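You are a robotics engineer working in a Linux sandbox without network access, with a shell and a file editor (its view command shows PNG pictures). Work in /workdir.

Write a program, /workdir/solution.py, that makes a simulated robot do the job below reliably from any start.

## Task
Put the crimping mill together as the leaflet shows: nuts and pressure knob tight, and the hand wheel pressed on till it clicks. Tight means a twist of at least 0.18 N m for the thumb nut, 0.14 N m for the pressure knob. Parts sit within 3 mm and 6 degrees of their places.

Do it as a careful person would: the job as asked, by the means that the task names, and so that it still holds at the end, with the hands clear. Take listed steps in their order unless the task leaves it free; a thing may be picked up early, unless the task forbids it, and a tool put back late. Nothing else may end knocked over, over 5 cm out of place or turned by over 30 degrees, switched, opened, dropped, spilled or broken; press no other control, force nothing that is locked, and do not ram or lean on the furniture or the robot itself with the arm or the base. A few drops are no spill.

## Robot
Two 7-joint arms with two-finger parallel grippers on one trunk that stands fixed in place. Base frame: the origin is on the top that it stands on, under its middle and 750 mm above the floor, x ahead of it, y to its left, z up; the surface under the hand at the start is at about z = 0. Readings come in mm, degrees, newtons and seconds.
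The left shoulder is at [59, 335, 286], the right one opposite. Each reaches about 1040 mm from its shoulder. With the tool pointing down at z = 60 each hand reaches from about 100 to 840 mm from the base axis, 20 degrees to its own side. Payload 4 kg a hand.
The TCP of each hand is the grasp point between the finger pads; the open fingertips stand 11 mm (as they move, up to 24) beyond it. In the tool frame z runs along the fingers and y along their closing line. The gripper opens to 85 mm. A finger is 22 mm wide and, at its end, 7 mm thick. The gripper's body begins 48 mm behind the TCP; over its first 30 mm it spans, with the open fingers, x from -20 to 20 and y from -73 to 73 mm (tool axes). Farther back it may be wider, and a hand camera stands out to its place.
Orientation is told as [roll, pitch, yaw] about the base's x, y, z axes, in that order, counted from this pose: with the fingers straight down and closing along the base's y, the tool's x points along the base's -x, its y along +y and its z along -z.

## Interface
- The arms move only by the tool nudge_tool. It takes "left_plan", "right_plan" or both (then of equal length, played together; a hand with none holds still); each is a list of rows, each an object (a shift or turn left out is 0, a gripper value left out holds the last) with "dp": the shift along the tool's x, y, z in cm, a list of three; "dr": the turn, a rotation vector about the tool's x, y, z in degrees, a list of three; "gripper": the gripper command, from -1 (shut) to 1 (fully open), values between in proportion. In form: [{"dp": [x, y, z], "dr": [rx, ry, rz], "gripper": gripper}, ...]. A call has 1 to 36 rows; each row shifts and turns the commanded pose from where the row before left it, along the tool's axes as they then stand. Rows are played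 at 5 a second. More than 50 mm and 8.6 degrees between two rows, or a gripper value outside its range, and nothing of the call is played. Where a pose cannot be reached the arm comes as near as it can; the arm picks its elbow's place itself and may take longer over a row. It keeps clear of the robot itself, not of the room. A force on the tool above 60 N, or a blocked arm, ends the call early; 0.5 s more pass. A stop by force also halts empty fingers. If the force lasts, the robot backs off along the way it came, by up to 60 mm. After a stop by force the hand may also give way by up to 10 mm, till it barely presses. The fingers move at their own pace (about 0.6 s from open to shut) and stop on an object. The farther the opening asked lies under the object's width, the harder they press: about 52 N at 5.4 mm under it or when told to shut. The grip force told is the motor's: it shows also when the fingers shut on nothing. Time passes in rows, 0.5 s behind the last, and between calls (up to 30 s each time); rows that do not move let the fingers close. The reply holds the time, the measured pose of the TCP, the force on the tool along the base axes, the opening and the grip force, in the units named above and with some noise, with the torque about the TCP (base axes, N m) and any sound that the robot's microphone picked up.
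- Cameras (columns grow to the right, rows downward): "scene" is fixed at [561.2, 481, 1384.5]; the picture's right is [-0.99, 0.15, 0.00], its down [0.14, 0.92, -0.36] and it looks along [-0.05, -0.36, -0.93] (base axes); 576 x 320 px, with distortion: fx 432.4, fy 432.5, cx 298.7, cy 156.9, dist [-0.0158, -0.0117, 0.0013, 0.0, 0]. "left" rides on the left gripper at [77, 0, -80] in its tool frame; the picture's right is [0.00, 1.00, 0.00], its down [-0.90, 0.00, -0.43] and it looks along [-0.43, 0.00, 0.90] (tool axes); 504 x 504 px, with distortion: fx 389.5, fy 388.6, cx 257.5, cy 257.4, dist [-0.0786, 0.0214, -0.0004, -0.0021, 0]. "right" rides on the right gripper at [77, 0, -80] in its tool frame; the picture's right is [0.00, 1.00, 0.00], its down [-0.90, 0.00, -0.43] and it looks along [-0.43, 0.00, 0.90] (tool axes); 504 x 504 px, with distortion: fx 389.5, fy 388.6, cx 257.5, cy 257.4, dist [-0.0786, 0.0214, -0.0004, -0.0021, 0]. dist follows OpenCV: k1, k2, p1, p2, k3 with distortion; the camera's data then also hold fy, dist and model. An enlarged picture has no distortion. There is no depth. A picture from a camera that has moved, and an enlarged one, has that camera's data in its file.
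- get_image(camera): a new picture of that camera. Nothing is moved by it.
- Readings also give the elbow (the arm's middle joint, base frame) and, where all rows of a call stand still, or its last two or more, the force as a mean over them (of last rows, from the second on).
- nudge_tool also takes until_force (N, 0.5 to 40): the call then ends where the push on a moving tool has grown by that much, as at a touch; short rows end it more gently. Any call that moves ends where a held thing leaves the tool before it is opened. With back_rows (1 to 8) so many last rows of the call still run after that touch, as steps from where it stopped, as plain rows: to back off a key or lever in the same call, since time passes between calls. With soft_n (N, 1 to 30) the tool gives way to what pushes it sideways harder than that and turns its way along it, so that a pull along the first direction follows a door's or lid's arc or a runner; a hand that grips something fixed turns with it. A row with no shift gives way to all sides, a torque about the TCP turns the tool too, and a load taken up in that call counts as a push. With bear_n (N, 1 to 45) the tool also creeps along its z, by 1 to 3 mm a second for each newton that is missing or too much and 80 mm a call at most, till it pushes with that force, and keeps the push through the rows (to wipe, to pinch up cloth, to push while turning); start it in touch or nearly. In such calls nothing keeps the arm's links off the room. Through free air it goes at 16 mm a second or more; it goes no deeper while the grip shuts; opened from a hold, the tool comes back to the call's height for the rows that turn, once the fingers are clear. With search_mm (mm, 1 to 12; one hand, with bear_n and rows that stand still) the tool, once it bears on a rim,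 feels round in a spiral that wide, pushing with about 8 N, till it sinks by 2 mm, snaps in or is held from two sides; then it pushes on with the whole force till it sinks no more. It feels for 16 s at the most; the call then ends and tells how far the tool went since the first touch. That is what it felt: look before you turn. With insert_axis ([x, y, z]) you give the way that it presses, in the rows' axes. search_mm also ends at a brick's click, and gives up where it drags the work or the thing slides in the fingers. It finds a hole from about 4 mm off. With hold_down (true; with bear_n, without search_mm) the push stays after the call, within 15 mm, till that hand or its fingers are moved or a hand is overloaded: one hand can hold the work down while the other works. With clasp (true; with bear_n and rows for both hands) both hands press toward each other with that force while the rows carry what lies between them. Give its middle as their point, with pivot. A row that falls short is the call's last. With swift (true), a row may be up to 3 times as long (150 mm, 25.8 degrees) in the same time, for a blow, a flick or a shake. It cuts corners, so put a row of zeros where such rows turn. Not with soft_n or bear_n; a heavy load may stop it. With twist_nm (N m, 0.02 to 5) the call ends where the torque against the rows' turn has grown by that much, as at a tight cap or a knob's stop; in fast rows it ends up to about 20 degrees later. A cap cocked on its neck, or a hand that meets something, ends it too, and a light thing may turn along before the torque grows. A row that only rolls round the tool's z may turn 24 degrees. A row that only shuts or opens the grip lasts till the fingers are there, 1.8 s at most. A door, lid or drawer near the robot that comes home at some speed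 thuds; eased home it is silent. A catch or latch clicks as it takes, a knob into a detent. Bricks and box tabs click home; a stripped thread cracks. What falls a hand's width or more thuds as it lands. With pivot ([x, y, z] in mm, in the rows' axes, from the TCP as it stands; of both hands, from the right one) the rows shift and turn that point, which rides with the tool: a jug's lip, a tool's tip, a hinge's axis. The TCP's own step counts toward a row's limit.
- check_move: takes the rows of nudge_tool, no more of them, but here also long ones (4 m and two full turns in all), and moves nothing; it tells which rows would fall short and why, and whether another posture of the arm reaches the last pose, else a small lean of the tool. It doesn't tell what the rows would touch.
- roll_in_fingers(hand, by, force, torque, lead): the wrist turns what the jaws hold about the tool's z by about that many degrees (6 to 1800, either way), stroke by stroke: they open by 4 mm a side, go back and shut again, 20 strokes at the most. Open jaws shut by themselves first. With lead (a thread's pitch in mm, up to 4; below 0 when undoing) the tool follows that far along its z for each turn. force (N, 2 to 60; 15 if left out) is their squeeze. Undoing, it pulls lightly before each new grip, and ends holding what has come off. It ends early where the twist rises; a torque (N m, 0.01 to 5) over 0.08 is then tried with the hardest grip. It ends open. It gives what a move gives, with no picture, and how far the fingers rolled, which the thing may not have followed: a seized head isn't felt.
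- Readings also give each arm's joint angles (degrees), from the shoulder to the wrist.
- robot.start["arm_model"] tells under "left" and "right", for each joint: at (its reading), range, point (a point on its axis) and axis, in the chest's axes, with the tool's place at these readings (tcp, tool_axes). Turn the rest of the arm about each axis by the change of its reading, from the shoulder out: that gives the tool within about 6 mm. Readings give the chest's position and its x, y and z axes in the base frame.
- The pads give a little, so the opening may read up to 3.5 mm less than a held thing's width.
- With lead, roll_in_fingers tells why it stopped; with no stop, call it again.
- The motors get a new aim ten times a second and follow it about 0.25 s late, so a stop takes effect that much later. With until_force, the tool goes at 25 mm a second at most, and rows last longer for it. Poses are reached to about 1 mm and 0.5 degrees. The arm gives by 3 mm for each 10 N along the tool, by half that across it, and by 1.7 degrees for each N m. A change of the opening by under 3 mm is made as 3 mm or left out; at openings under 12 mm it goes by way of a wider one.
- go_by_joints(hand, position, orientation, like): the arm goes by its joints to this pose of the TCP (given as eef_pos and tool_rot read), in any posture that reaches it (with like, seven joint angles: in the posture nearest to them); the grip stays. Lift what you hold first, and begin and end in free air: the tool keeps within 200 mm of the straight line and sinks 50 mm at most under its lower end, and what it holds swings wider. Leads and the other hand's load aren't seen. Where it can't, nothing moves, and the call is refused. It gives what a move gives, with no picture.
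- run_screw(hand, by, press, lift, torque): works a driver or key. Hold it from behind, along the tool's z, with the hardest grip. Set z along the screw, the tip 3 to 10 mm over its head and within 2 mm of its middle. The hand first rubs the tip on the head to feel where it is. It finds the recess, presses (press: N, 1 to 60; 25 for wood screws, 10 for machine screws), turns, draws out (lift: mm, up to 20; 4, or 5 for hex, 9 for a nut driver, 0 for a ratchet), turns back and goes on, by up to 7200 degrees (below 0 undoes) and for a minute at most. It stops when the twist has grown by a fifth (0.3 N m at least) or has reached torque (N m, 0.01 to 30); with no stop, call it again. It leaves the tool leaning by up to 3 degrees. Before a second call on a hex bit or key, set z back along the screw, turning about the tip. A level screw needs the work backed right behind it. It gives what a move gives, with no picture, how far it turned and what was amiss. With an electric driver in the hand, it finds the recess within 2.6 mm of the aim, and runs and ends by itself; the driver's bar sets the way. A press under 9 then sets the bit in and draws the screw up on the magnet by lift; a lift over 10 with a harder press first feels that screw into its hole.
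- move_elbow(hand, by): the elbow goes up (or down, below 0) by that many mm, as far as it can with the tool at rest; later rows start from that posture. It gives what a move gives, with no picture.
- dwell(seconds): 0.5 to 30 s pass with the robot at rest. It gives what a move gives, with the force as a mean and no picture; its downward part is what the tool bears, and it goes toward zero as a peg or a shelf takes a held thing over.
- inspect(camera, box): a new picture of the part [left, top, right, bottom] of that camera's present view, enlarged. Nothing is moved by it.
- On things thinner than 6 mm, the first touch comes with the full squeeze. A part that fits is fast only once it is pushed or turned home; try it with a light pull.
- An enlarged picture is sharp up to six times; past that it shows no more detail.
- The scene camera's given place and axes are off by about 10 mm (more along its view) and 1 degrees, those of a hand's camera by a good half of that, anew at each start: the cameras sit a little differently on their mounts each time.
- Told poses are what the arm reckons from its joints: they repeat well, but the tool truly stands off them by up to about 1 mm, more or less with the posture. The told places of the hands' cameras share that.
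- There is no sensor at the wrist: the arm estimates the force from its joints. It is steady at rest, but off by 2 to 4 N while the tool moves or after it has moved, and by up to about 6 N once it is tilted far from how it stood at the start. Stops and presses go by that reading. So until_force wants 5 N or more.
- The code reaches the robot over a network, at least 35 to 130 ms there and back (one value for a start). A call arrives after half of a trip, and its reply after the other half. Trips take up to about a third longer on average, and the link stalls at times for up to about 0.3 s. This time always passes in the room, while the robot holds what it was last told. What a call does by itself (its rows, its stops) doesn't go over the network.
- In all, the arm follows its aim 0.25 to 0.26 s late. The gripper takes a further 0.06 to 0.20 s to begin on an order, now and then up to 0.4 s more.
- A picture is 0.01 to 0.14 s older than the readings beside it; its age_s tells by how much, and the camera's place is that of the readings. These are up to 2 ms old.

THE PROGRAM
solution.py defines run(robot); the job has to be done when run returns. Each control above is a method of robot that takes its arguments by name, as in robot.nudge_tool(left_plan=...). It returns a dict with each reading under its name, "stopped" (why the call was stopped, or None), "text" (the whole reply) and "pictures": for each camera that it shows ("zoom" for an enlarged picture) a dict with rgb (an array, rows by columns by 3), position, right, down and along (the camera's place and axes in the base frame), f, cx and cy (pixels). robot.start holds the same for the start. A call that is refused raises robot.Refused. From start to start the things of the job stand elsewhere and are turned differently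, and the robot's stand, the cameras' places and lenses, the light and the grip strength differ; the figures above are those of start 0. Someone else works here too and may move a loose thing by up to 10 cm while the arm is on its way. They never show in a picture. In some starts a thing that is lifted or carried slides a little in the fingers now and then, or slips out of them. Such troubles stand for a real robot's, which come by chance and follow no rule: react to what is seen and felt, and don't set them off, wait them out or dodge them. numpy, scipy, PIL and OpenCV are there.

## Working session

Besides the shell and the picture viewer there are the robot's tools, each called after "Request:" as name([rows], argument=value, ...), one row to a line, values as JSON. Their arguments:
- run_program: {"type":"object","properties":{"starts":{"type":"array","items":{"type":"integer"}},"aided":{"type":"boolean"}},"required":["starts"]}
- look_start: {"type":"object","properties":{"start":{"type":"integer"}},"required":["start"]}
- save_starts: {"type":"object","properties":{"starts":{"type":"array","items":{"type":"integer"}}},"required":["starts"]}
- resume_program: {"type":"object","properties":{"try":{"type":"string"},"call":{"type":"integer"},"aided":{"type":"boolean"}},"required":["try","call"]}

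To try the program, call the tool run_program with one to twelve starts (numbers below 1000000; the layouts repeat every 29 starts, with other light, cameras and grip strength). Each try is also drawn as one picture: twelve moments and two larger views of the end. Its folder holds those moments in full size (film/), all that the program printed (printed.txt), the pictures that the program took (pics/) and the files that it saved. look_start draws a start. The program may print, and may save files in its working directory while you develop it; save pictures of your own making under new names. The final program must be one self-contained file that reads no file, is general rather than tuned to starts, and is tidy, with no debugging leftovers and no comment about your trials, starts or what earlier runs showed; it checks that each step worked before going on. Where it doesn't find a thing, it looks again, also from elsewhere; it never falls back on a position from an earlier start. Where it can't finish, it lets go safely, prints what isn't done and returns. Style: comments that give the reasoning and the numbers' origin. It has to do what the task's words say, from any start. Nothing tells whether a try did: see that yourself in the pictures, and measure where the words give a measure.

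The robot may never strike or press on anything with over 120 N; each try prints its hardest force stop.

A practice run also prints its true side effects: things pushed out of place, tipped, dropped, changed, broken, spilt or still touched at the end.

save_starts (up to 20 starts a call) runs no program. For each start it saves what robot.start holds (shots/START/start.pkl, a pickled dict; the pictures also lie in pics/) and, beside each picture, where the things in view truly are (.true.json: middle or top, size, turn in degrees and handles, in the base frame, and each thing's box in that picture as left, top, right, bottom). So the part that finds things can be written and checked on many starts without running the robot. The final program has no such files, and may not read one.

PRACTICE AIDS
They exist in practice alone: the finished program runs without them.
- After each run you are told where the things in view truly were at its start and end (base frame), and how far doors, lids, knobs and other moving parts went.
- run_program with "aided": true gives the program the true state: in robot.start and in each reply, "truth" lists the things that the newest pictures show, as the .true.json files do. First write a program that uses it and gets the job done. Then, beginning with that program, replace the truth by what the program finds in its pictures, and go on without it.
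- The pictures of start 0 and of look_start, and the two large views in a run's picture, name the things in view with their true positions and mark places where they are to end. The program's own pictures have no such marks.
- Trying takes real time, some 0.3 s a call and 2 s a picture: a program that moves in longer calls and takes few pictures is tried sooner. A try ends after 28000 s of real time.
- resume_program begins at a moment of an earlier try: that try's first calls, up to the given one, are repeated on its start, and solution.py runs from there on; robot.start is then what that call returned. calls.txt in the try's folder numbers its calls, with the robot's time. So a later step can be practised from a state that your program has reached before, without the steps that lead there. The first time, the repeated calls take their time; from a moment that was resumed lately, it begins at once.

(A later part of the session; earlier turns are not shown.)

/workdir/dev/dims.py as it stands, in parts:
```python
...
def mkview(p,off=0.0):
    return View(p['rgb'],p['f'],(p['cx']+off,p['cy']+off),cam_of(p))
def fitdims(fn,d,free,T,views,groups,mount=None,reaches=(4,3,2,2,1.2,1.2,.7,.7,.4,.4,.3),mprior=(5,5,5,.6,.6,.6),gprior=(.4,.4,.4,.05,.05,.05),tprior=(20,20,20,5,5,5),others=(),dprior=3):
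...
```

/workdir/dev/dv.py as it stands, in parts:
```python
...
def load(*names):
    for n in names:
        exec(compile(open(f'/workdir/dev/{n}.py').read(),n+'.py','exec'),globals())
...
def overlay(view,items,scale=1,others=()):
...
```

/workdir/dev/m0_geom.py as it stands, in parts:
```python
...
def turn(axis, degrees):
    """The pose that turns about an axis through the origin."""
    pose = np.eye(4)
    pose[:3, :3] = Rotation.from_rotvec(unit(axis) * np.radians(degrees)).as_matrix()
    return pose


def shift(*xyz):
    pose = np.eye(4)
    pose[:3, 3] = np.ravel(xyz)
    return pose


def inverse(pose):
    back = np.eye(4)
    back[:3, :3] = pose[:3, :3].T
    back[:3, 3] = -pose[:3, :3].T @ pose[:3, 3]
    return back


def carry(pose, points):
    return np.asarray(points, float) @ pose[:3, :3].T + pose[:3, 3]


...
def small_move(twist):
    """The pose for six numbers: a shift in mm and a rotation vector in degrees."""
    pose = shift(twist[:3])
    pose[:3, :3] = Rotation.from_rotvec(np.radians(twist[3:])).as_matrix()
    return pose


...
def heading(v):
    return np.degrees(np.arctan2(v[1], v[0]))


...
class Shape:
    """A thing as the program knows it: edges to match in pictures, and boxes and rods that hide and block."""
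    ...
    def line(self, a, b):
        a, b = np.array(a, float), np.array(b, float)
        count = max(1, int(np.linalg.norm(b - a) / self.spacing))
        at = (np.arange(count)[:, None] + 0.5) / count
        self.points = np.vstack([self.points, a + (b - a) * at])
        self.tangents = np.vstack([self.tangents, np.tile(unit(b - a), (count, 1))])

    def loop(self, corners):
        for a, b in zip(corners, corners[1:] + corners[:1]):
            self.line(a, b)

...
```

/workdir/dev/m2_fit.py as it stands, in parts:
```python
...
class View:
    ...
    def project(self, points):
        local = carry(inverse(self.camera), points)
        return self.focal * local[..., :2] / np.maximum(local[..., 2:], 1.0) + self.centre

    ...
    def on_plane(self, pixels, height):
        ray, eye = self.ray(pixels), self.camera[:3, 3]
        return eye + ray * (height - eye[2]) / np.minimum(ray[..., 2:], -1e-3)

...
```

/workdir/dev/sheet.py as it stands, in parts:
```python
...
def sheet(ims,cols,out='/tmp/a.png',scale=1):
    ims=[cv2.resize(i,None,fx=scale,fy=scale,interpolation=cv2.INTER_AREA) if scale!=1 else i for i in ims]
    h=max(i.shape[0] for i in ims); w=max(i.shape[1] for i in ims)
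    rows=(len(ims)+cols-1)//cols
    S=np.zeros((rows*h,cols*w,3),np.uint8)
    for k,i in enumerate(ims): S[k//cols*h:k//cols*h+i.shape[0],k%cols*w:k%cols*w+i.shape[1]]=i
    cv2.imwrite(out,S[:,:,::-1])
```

View /tmp/a.png

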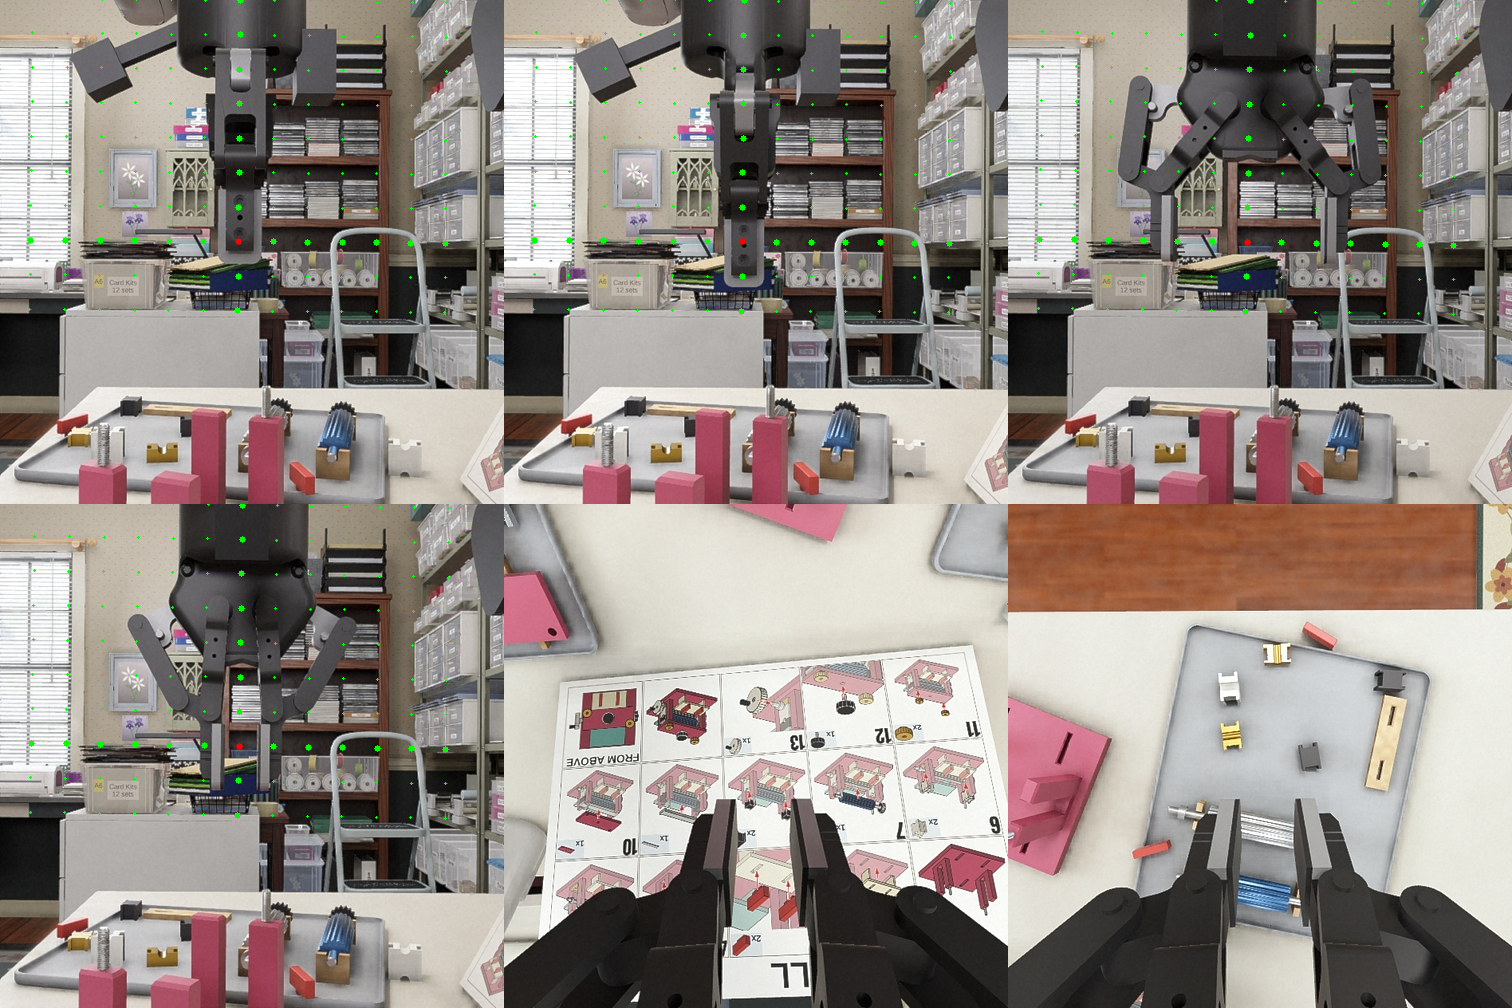

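```bash
cd /workdir/dev
cat > t.py <<'EOF'
from dims import *
L=pickle.load(open('../runs/010_start3/log.pkl','rb'))
M=pickle.load(open('mount3.pkl','rb'))
def vw(p):
    v=mkview(p); v.camera=v.camera@small_move(M[p['hand']]); return v
def ortho(v,T,z,hx,hy,s=2):
    gx,gy=np.meshgrid(np.arange(-hx,hx,1/s),np.arange(hy,-hy,-1/s))
    u=v.project(carry(T,np.dstack([gx,gy,gx*0+z]))).astype(np.float32)
    im=cv2.remap(v.rgb,u,None,cv2.INTER_CUBIC)
    for a in range(-200,201,20):
        for b in range(-200,201,20):
            cv2.circle(im,(int((a+hx)*s),int((hy-b)*s)),3 if a%100==0 and b%100==0 else 1,(255,0,0),-1)
    return im
R=[vw(p) for p in L if p['tag']=='trayR']; Lf=[vw(p) for p in L if p['tag']=='trayL']
ims=[ortho(R[2],shift(560,-395,0)@turn(EZ,78),10,150,170),ortho(Lf[0],shift(525,190,0)@turn(EZ,89),10,150,170)]
sheet(ims,2)
V=[vw(p) for p in L if p['tag']=='leaf']
print(V[0].on_plane([[55,178],[470,142]],3))
sheet([v.rgb for v in V[1:]],2,'/tmp/b.png')
EOF
python3 t.py 
```

```text
[[ 332.15  122.18    3.  ]
 [ 332.76 -303.97    3.  ]]
```

View /tmp/a.png

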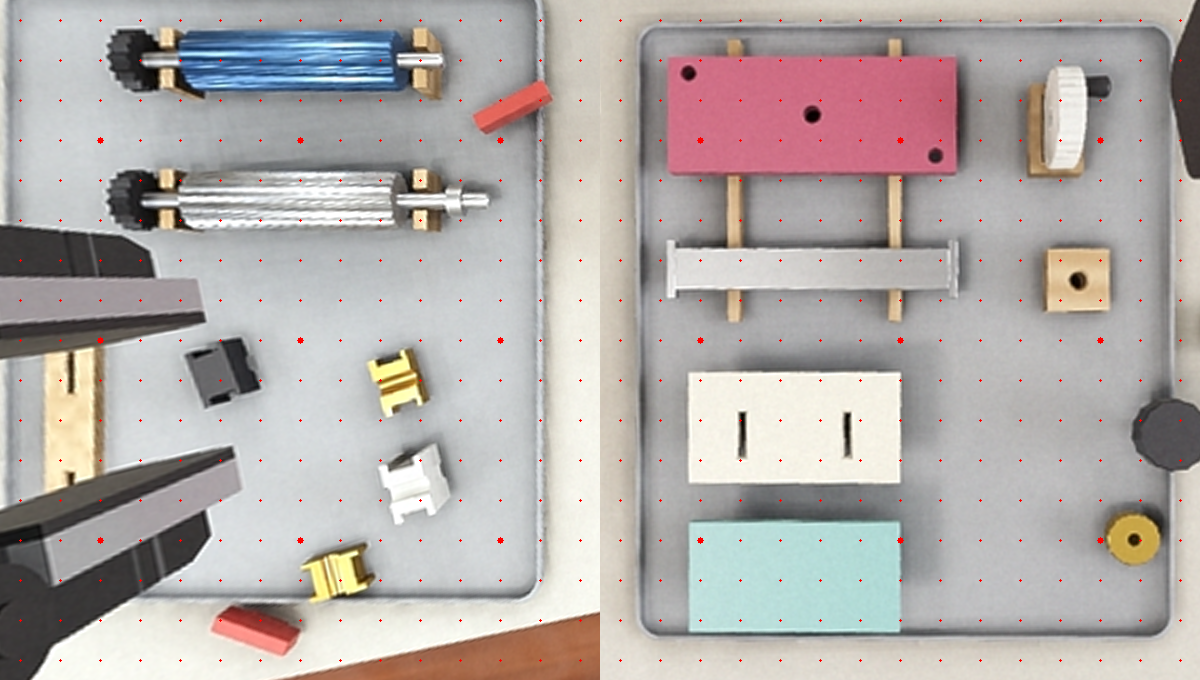

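View /tmp/b.png

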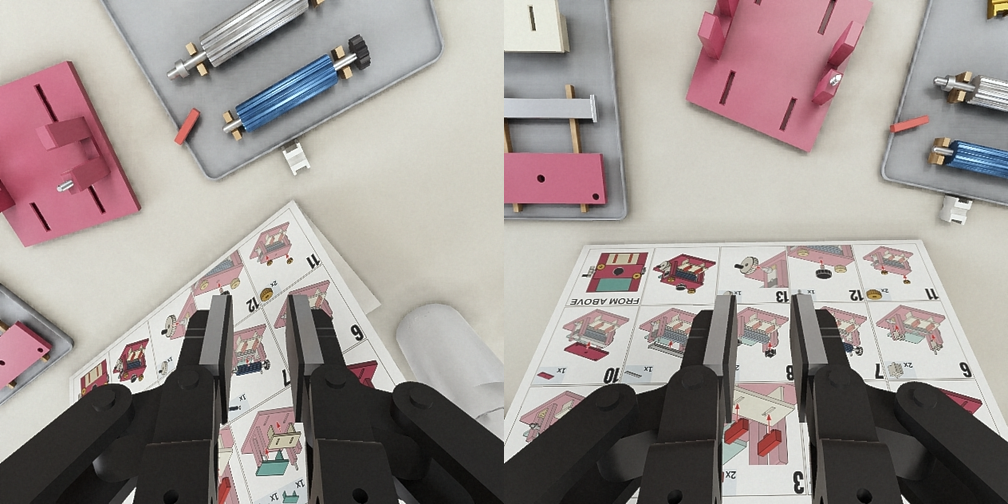

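```bash
cd /workdir/dev; cat > t.py <<'EOF'
from dims import *
L=pickle.load(open('../runs/010_start3/log.pkl','rb'))
M=pickle.load(open('mount3.pkl','rb'))
ims=[]
fing=Shape(); fing.box(-20,20,-75,75,-60,-10,edges=False); fing.box(-12,12,-24,24,-60,25,edges=False)
Mn=shift(77,0,-79.7); Mn[:3,:3]=Rotation.from_euler('xyz',[-25.49,0,90],degrees=True).as_matrix()
def go(P,fn,d,fixed,T,show,r0=(12,8,5,3,2,2),tp=(9,9,1,.3,.3,5)):
    def mk():
        V=[mkview(p) for p in P]
        for v,p in zip(V,P):
            if p['hand']=='right': v.blockers=[(fing,v.camera@inverse(Mn))]
        return V
    kw=dict(mount=M[P[0]['hand']],mprior=(.01,)*6,gprior=(.2,.2,.2,.02,.02,.02))
    V=mk()
    d,T,_=fitdims(fn,d,[k for k in d if k not in fixed],T,V,list(range(len(P))),reaches=r0+(2,1.5,1.2,1),tprior=tp,dprior=6,**kw)
    print(heading(T[:3,0]))
    for k in show: ims.append(overlay(V[k],[(fn(d),T)]))
def leaf(d):
    s=Shape(5.3); up=np.array([0,np.cos(np.radians(d['al'])),np.sin(np.radians(d['al']))])
    P=lambda u,v:EX*u+up*v+EZ*d['z']
    s.loop([P(-d['w'],0),P(d['w'],0),P(d['w'],d['l']),P(-d['w'],d['l'])])
    for i in range(6): s.line(P((i-2.5)*d['pu'],d['v0']),P((i-2.5)*d['pu'],d['v0']+3*d['pv']))
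    for j in range(4): s.line(P(-2.5*d['pu'],d['v0']+j*d['pv']),P(2.5*d['pu'],d['v0']+j*d['pv']))
    return s
for al in (40,47,55):
  go([p for p in L if p['tag']=='leaf'],leaf,dict(al=al,z=4,w=210,l=297,pu=81,v0=8,pv=85),[],shift(332,-91,1.5)@turn(EZ,90),[0])
def tray(d,left):
    s=Shape(3.3); a,b,h=d['a'],d['b'],d['h']
    for k in(-1,1): s.line((-a+14,k*b,h),(a-14,k*b,h)); s.line((k*a,-b+14,h),(k*a,b-14,h))
    if left:
        for x in(d['s0'],d['s1']): s.box(x-d['sw'],x+d['sw'],d['sy0'],d['sy1'],5,d['sh'])
        s.box(d['kx']-d['kw'],d['kx']+d['kw'],d['ky']-d['kw'],d['ky']+d['kw'],5,d['kh'])
        s.box(d['wx']-d['ww'],d['wx']+d['ww'],d['wy']-d['wl'],d['wy']+d['wl'],5,d['wh'])
    else:
        s.box(d['gx']-d['gw'],d['gx']+d['gw'],d['gy']-d['gl'],d['gy']+d['gl'],5,d['gh'])
        for x in(d['c0'],d['c1']):
            for y in(d['r0'],d['r1']): s.box(x-3,x+3,y-15,y+15,5,d['ch'])
    return s
go([p for p in L if p['tag']=='trayL'],lambda d:tray(d,1),dict(a=133,b=153,h=9,s0=-85,s1=-5,sw=3.5,sy0=4,sy1=144,sh=14,kx=86,ky=25,kw=15,kh=19,wx=76,wy=100,ww=13,wl=22,wh=16),[],shift(525,190,1)@turn(EZ,89)@shift(3,4,0),[3],r0=(4,3,2))
go([p for p in L if p['tag']=='trayR'],lambda d:tray(d,0),dict(a=133,b=153,h=9,gx=-101,gw=12,gy=-62,gl=42,gh=13,c0=-52,c1=73,r0=45,r1=113,ch=28),[],shift(560,-395,1.5)@turn(EZ,78)@shift(-12,23,0),[1],r0=(6,4,3,2))
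sheet(ims,3)
EOF
python3 t.py | cut -c1-260 | sed 's/mount.*inl/inl/; s/grp.*//'
```

```text
al=38.74? z=5.82? w=209.45? l=297.00? pu=81.28? v0=7.39 pv=84.93?
T [335.87 -91.18   1.55] [ 0.01 -0.02 90.31] inl 0.69 rms 0.55 
90.30556786126327
al=44.21? z=5.18? w=209.58? l=297.00? pu=82.36? v0=7.63 pv=84.36?
T [335.6  -90.31   1.53] [ 0.01 -0.02 90.31] inl 0.69 rms 0.55 
90.30751321633124
al=55.96? z=4.55? w=208.55? l=297.00? pu=80.16 v0=8.38? pv=85.58?
T [335.32 -91.35   1.52] [-0.09  0.09 90.37] inl 0.77 rms 0.54 
90.36803255931005
a=132.65 b=152.53 h=10.46? s0=-85.02 s1=-4.96 sw=2.92 sy0=5.45? sy1=145.25? sh=13.08? kx=84.97 ky=25.33 kw=15.04 kh=18.50? wx=75.64 wy=99.99? ww=14.07 wl=21.89 wh=15.77?
T [520.28 192.19  -0.58] [ 0.13  0.08 88.99] inl 0.75 rms 0.39 
88.98577322241694
a=133.82 b=154.40? h=3.14? gx=-101.09 gw=12.10 gy=-63.55? gl=42.92? gh=5.10? c0=-48.02 c1=72.74 r0=46.02? r1=112.97? ch=25.53?
T [ 534.25 -403.3     3.11] [-0.22 -0.04 77.93] inl 0.88 rms 0.37 
77.93373689254905
```

View /tmp/a.png

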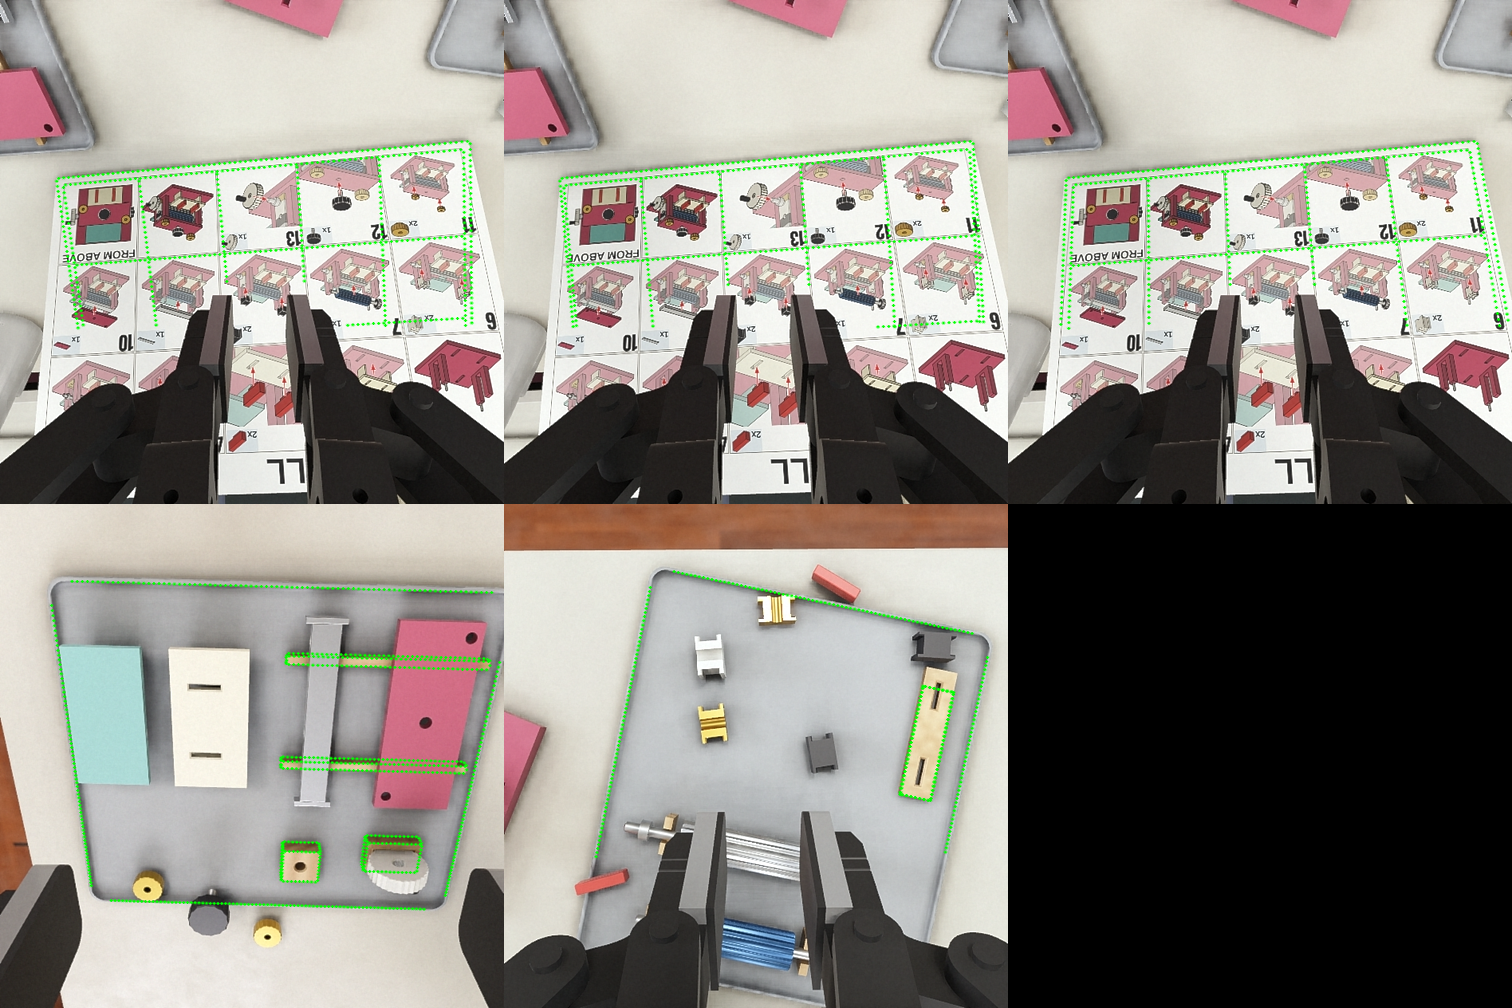

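```bash
cd /workdir/dev
cat > t.py <<'EOF'
from dims import *
L=pickle.load(open('../runs/009_start3/log.pkl','rb'))
M=pickle.load(open('mount3.pkl','rb'))
Mn=shift(77,0,-79.7); Mn[:3,:3]=Rotation.from_euler('xyz',[-25.49,0,90],degrees=True).as_matrix()
def pads(d):
    s=Shape(1.13); t=d['tip']; h=d['h']
    for k in(-1,1):
        s.box(-11,11,k*h,k*(h+d['th']),t-37.5,t,edges=False)
        for y in(h,h+d['th']): s.line((d['a'],k*y,t-35),(d['a'],k*y,t-7))
        s.line((-d['a'],k*h,t-30),(-d['a'],k*h,t-7)); s.line((-5,k*h,t),(5,k*h,t))
        s.line((d['a'],k*(h+2),t-d['l']),(d['a'],k*(h+d['th']),t-d['l']))
    return s
ims=[]
for p in [p for p in L if p['tag']=='finger' and 'dist' not in p][:5]:
    v=mkview(p); v.camera=Mn.copy(); w=p['w']
    tip=11+np.sqrt(57.5**2-(37-(85-w)/2)**2)-44
    print(w,round(tip,2),end=' ')
    d,T,_=fitdims(pads,dict(tip=tip,h=w/2,th=6.5,a=11,l=37.5),['tip','h','th','l'],np.eye(4),[v],[0],mount=M['right'],mprior=(.001,)*6,gprior=(.001,)*6,tprior=(2,2,.001,.001,.001,.001),reaches=(1.5,1,1,.7,.5))
    ims.append(overlay(v,[(pads(d),T)],2)[560:900])
sheet(ims[:4],1)
EOF
python3 t.py | sed 's/mount.*inl/inl/; s/grp.*//'
```

```text
85.3 10.89 tip=11.95? h=42.89? th=6.65 l=37.65?
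T [-0.2  -0.06  0.  ] [-0. -0.  0.] inl 0.86 rms 0.12 
56.5 19.81 tip=21.01? h=28.35? th=6.68 l=37.65?
T [-0.34 -0.05  0.  ] [ 0. -0.  0.] inl 0.99 rms 0.11 
34.0 23.34 tip=24.26? h=17.26? th=6.66 l=37.55?
T [-0.24 -0.06  0.  ] [ 0. -0.  0.] inl 0.98 rms 0.07 
19.1 24.36 tip=24.98? h=9.69? th=6.65 l=37.36?
T [-0.18 -0.07  0.  ] [ 0. -0.  0.] inl 0.97 rms 0.19 
8.4 24.49 tip=24.68? h=4.32 th=6.66? l=36.52?
T [-0.55 -0.08  0.  ] [ 0. -0.  0.] inl 0.91 rms 0.38 
```

View /tmp/a.png

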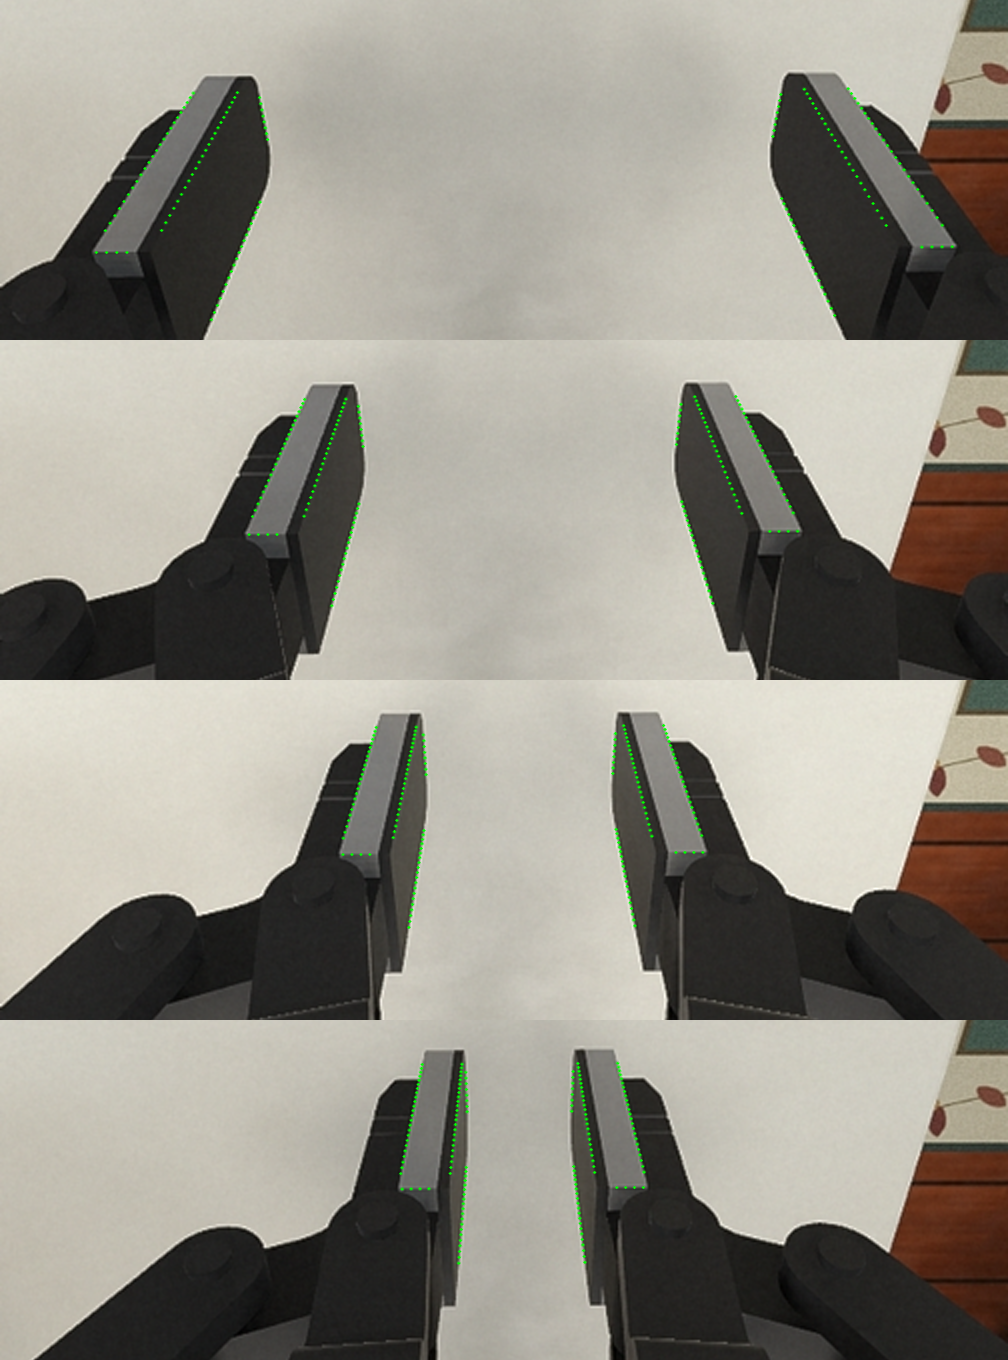

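```bash
cd /workdir; ls dev runs; cat dev/m0_geom.py
```

```text
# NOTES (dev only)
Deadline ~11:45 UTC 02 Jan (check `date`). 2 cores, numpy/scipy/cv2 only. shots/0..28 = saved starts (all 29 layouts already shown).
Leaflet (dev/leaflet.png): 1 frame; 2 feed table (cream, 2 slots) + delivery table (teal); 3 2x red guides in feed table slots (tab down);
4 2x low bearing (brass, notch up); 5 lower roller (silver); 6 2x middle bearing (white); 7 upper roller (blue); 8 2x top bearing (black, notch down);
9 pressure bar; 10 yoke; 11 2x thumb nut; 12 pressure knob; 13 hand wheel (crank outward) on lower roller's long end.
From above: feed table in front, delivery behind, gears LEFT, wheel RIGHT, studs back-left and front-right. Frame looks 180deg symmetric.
R(tool)=Rz(yaw)Ry(pitch)Rx(roll)@diag(-1,1,-1). Arms mirrored; j7=0 when yaw=azimuth(from shoulder)+180; j7 rises with yaw for RIGHT, falls for LEFT. nudge returns no pictures; picture ~0.4s real.
dev:
dims.py
dv.py
leaflet.png
m0_geom.py
m2_fit.py
mosaic.py
mount3.pkl
pm.py
sheet.py
t.py
xlib.py

runs:
003_start3
004_start3
005_start3
006_start3
007_start3
009_start3
010_start3
import itertools

import cv2
import numpy as np
from scipy.optimize import least_squares
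from scipy.spatial.transform import Rotation

# ---------------------------------------------------------------- poses (4x4, mm, degrees)
EX, EY, EZ = np.eye(3)


def turn(axis, degrees):
    """The pose that turns about an axis through the origin."""
    pose = np.eye(4)
    pose[:3, :3] = Rotation.from_rotvec(unit(axis) * np.radians(degrees)).as_matrix()
    return pose


def shift(*xyz):
    pose = np.eye(4)
    pose[:3, 3] = np.ravel(xyz)
    return pose


def inverse(pose):
    back = np.eye(4)
    back[:3, :3] = pose[:3, :3].T
    back[:3, 3] = -pose[:3, :3].T @ pose[:3, 3]
    return back


def carry(pose, points):
    return np.asarray(points, float) @ pose[:3, :3].T + pose[:3, 3]


def unit(v):
    v = np.asarray(v, float)
    return v / (np.linalg.norm(v, axis=-1, keepdims=True) + 1e-12)


def small_move(twist):
    """The pose for six numbers: a shift in mm and a rotation vector in degrees."""
    pose = shift(twist[:3])
    pose[:3, :3] = Rotation.from_rotvec(np.radians(twist[3:])).as_matrix()
    return pose


def twist_of(pose):
    return np.r_[pose[:3, 3], Rotation.from_matrix(pose[:3, :3]).as_rotvec(degrees=True)]


def apart(a, b):
    """How far two poses lie apart: (mm, degrees)."""
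    twist = twist_of(inverse(a) @ b)
    return np.linalg.norm(twist[:3]), np.linalg.norm(twist[3:])


def angle_between(a, b):
    return np.degrees(np.arccos(np.clip(unit(a) @ unit(b), -1, 1)))


def heading(v):
    return np.degrees(np.arctan2(v[1], v[0]))


def wrap(degrees):
    return (degrees + 180) % 360 - 180


def swing(a, b):
    """The least turn that lays direction a on direction b."""
    axis = np.cross(unit(a), unit(b))
    if np.linalg.norm(axis) < 1e-9:
        axis = np.cross(a, EX if abs(unit(a)[0]) < 0.9 else EY)
    return turn(axis, angle_between(a, b))


def turned_about(pose, rotation, point):
    return shift(point) @ rotation @ shift(-np.asarray(point)) @ pose


# ---------------------------------------------------------------- shapes
class Shape:
    """A thing as the program knows it: edges to match in pictures, and boxes and rods that hide and block."""

    def __init__(self, spacing=2.0):
        self.spacing = spacing
        self.points, self.tangents = np.zeros((0, 3)), np.zeros((0, 3))
        self.boxes, self.rods, self.outlined = [], [], []

    def line(self, a, b):
        a, b = np.array(a, float), np.array(b, float)
        count = max(1, int(np.linalg.norm(b - a) / self.spacing))
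        at = (np.arange(count)[:, None] + 0.5) / count
        self.points = np.vstack([self.points, a + (b - a) * at])
        self.tangents = np.vstack([self.tangents, np.tile(unit(b - a), (count, 1))])

    def loop(self, corners):
        for a, b in zip(corners, corners[1:] + corners[:1]):
            self.line(a, b)

    def rectangle(self, x0, x1, y0, y1, z):
        self.loop([(x0, y0, z), (x1, y0, z), (x1, y1, z), (x0, y1, z)])

    def arc(self, centre, axis, radius, first=0, last=360, least=0):
        """Part of a circle round a coordinate axis (0, 1 or 2); angles count from the next axis."""
        u, v = np.eye(3)[(axis + 1) % 3], np.eye(3)[(axis + 2) % 3]
        count = max(least, 4, int(np.radians(last - first) * radius / self.spacing))
        at = np.radians(first + (last - first) * (np.arange(count)[:, None] + 0.5) / count)
        self.points = np.vstack([self.points, centre + radius * (np.cos(at) * u + np.sin(at) * v)])
        self.tangents = np.vstack([self.tangents, np.cos(at) * v - np.sin(at) * u])

    def box(self, x0, x1, y0, y1, z0, z1, edges=True):
        low, high = np.minimum((x0, y0, z0), (x1, y1, z1)), np.maximum((x0, y0, z0), (x1, y1, z1))
        self.boxes.append((shift((low + high) / 2), (high - low) / 2))
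        if edges:
            self.rectangle(x0, x1, y0, y1, z0)
            self.rectangle(x0, x1, y0, y1, z1)
            for x, y in itertools.product((x0, x1), (y0, y1)):
                self.line((x, y, z0), (x, y, z1))

    def rod(self, centre, axis, first, last, radius, rims=(1, 1), outline=True):
        """A cylinder along a coordinate axis, from centre + first to centre + last."""
        along = np.eye(3)[axis]
        entry = (shift(centre + along * (first + last) / 2) @ swing(EZ, along), radius, abs(last - first) / 2)
        self.rods.append(entry)
        if outline:
            self.outlined.append(entry)
        for end, wanted in zip((first, last), rims):
            if wanted:
                self.arc(centre + along * end, axis, radius)

    def edges_from(self, eye):
        """The edge points and their tangents, with the outlines that the rods have from this eye."""
        points, tangents = [self.points], [self.tangents]
        for pose, radius, half in self.outlined:
            local = carry(inverse(pose), eye)
            reach = np.hypot(*local[:2])
            if reach > 1.5 * radius:
                count = max(2, int(2 * half / self.spacing))
                z = ((np.arange(count) + 0.5) / count * 2 - 1) * half
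                for side in (-1, 1):
                    at = np.arctan2(local[1], local[0]) + side * np.arccos(radius / reach)
                    points.append(carry(pose, np.c_[np.tile(radius * np.array([np.cos(at), np.sin(at)]), (count, 1)), z]))
                    tangents.append(np.tile(pose[:3, 2], (count, 1)))
        return np.vstack(points), np.vstack(tangents)

    def hides(self, eye, points, margin):
        """Which points lie behind the shape, grown by the margin; all in the shape's own axes."""
        hidden = np.zeros(len(points), bool)
        with np.errstate(divide="ignore", invalid="ignore"):
            for pose, half in self.boxes:
                start, ray = carry(inverse(pose), eye), (points - eye) @ pose[:3, :3]
                t0, t1 = (-half - margin - start) / ray, (half + margin - start) / ray
                enter, leave = np.minimum(t0, t1).max(1), np.maximum(t0, t1).min(1)
                hidden |= (enter < leave) & (enter < 1) & (leave > 0)
            for pose, radius, half in self.rods:
                start, ray = carry(inverse(pose), eye), (points - eye) @ pose[:3, :3]
                a, b = (ray[:, :2] ** 2).sum(1), ray[:, :2] @ start[:2]
                root = np.sqrt(b * b - a * (start[:2] @ start[:2] - (radius + margin) ** 2))
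                t0, t1 = (-half - margin - start[2]) / ray[:, 2], (half + margin - start[2]) / ray[:, 2]
                enter = np.maximum((-b - root) / a, np.minimum(t0, t1))
                leave = np.minimum((-b + root) / a, np.maximum(t0, t1))
                hidden |= (enter < leave) & (enter < 1) & (leave > 0)
        return hidden

    def distance(self, points):
        """The distance of each point (own axes) from the shape; below 0 inside."""
        least = np.full(len(points), np.inf)
        parts = [np.abs(carry(inverse(pose), points)) - half for pose, half in self.boxes]
        for pose, radius, half in self.rods:
            local = carry(inverse(pose), points)
            parts.append(np.c_[np.hypot(local[:, 0], local[:, 1]) - radius, np.abs(local[:, 2]) - half])
        for beyond in parts:
            least = np.minimum(least, np.linalg.norm(np.maximum(beyond, 0), axis=1) + np.minimum(beyond.max(1), 0))
        return least
```

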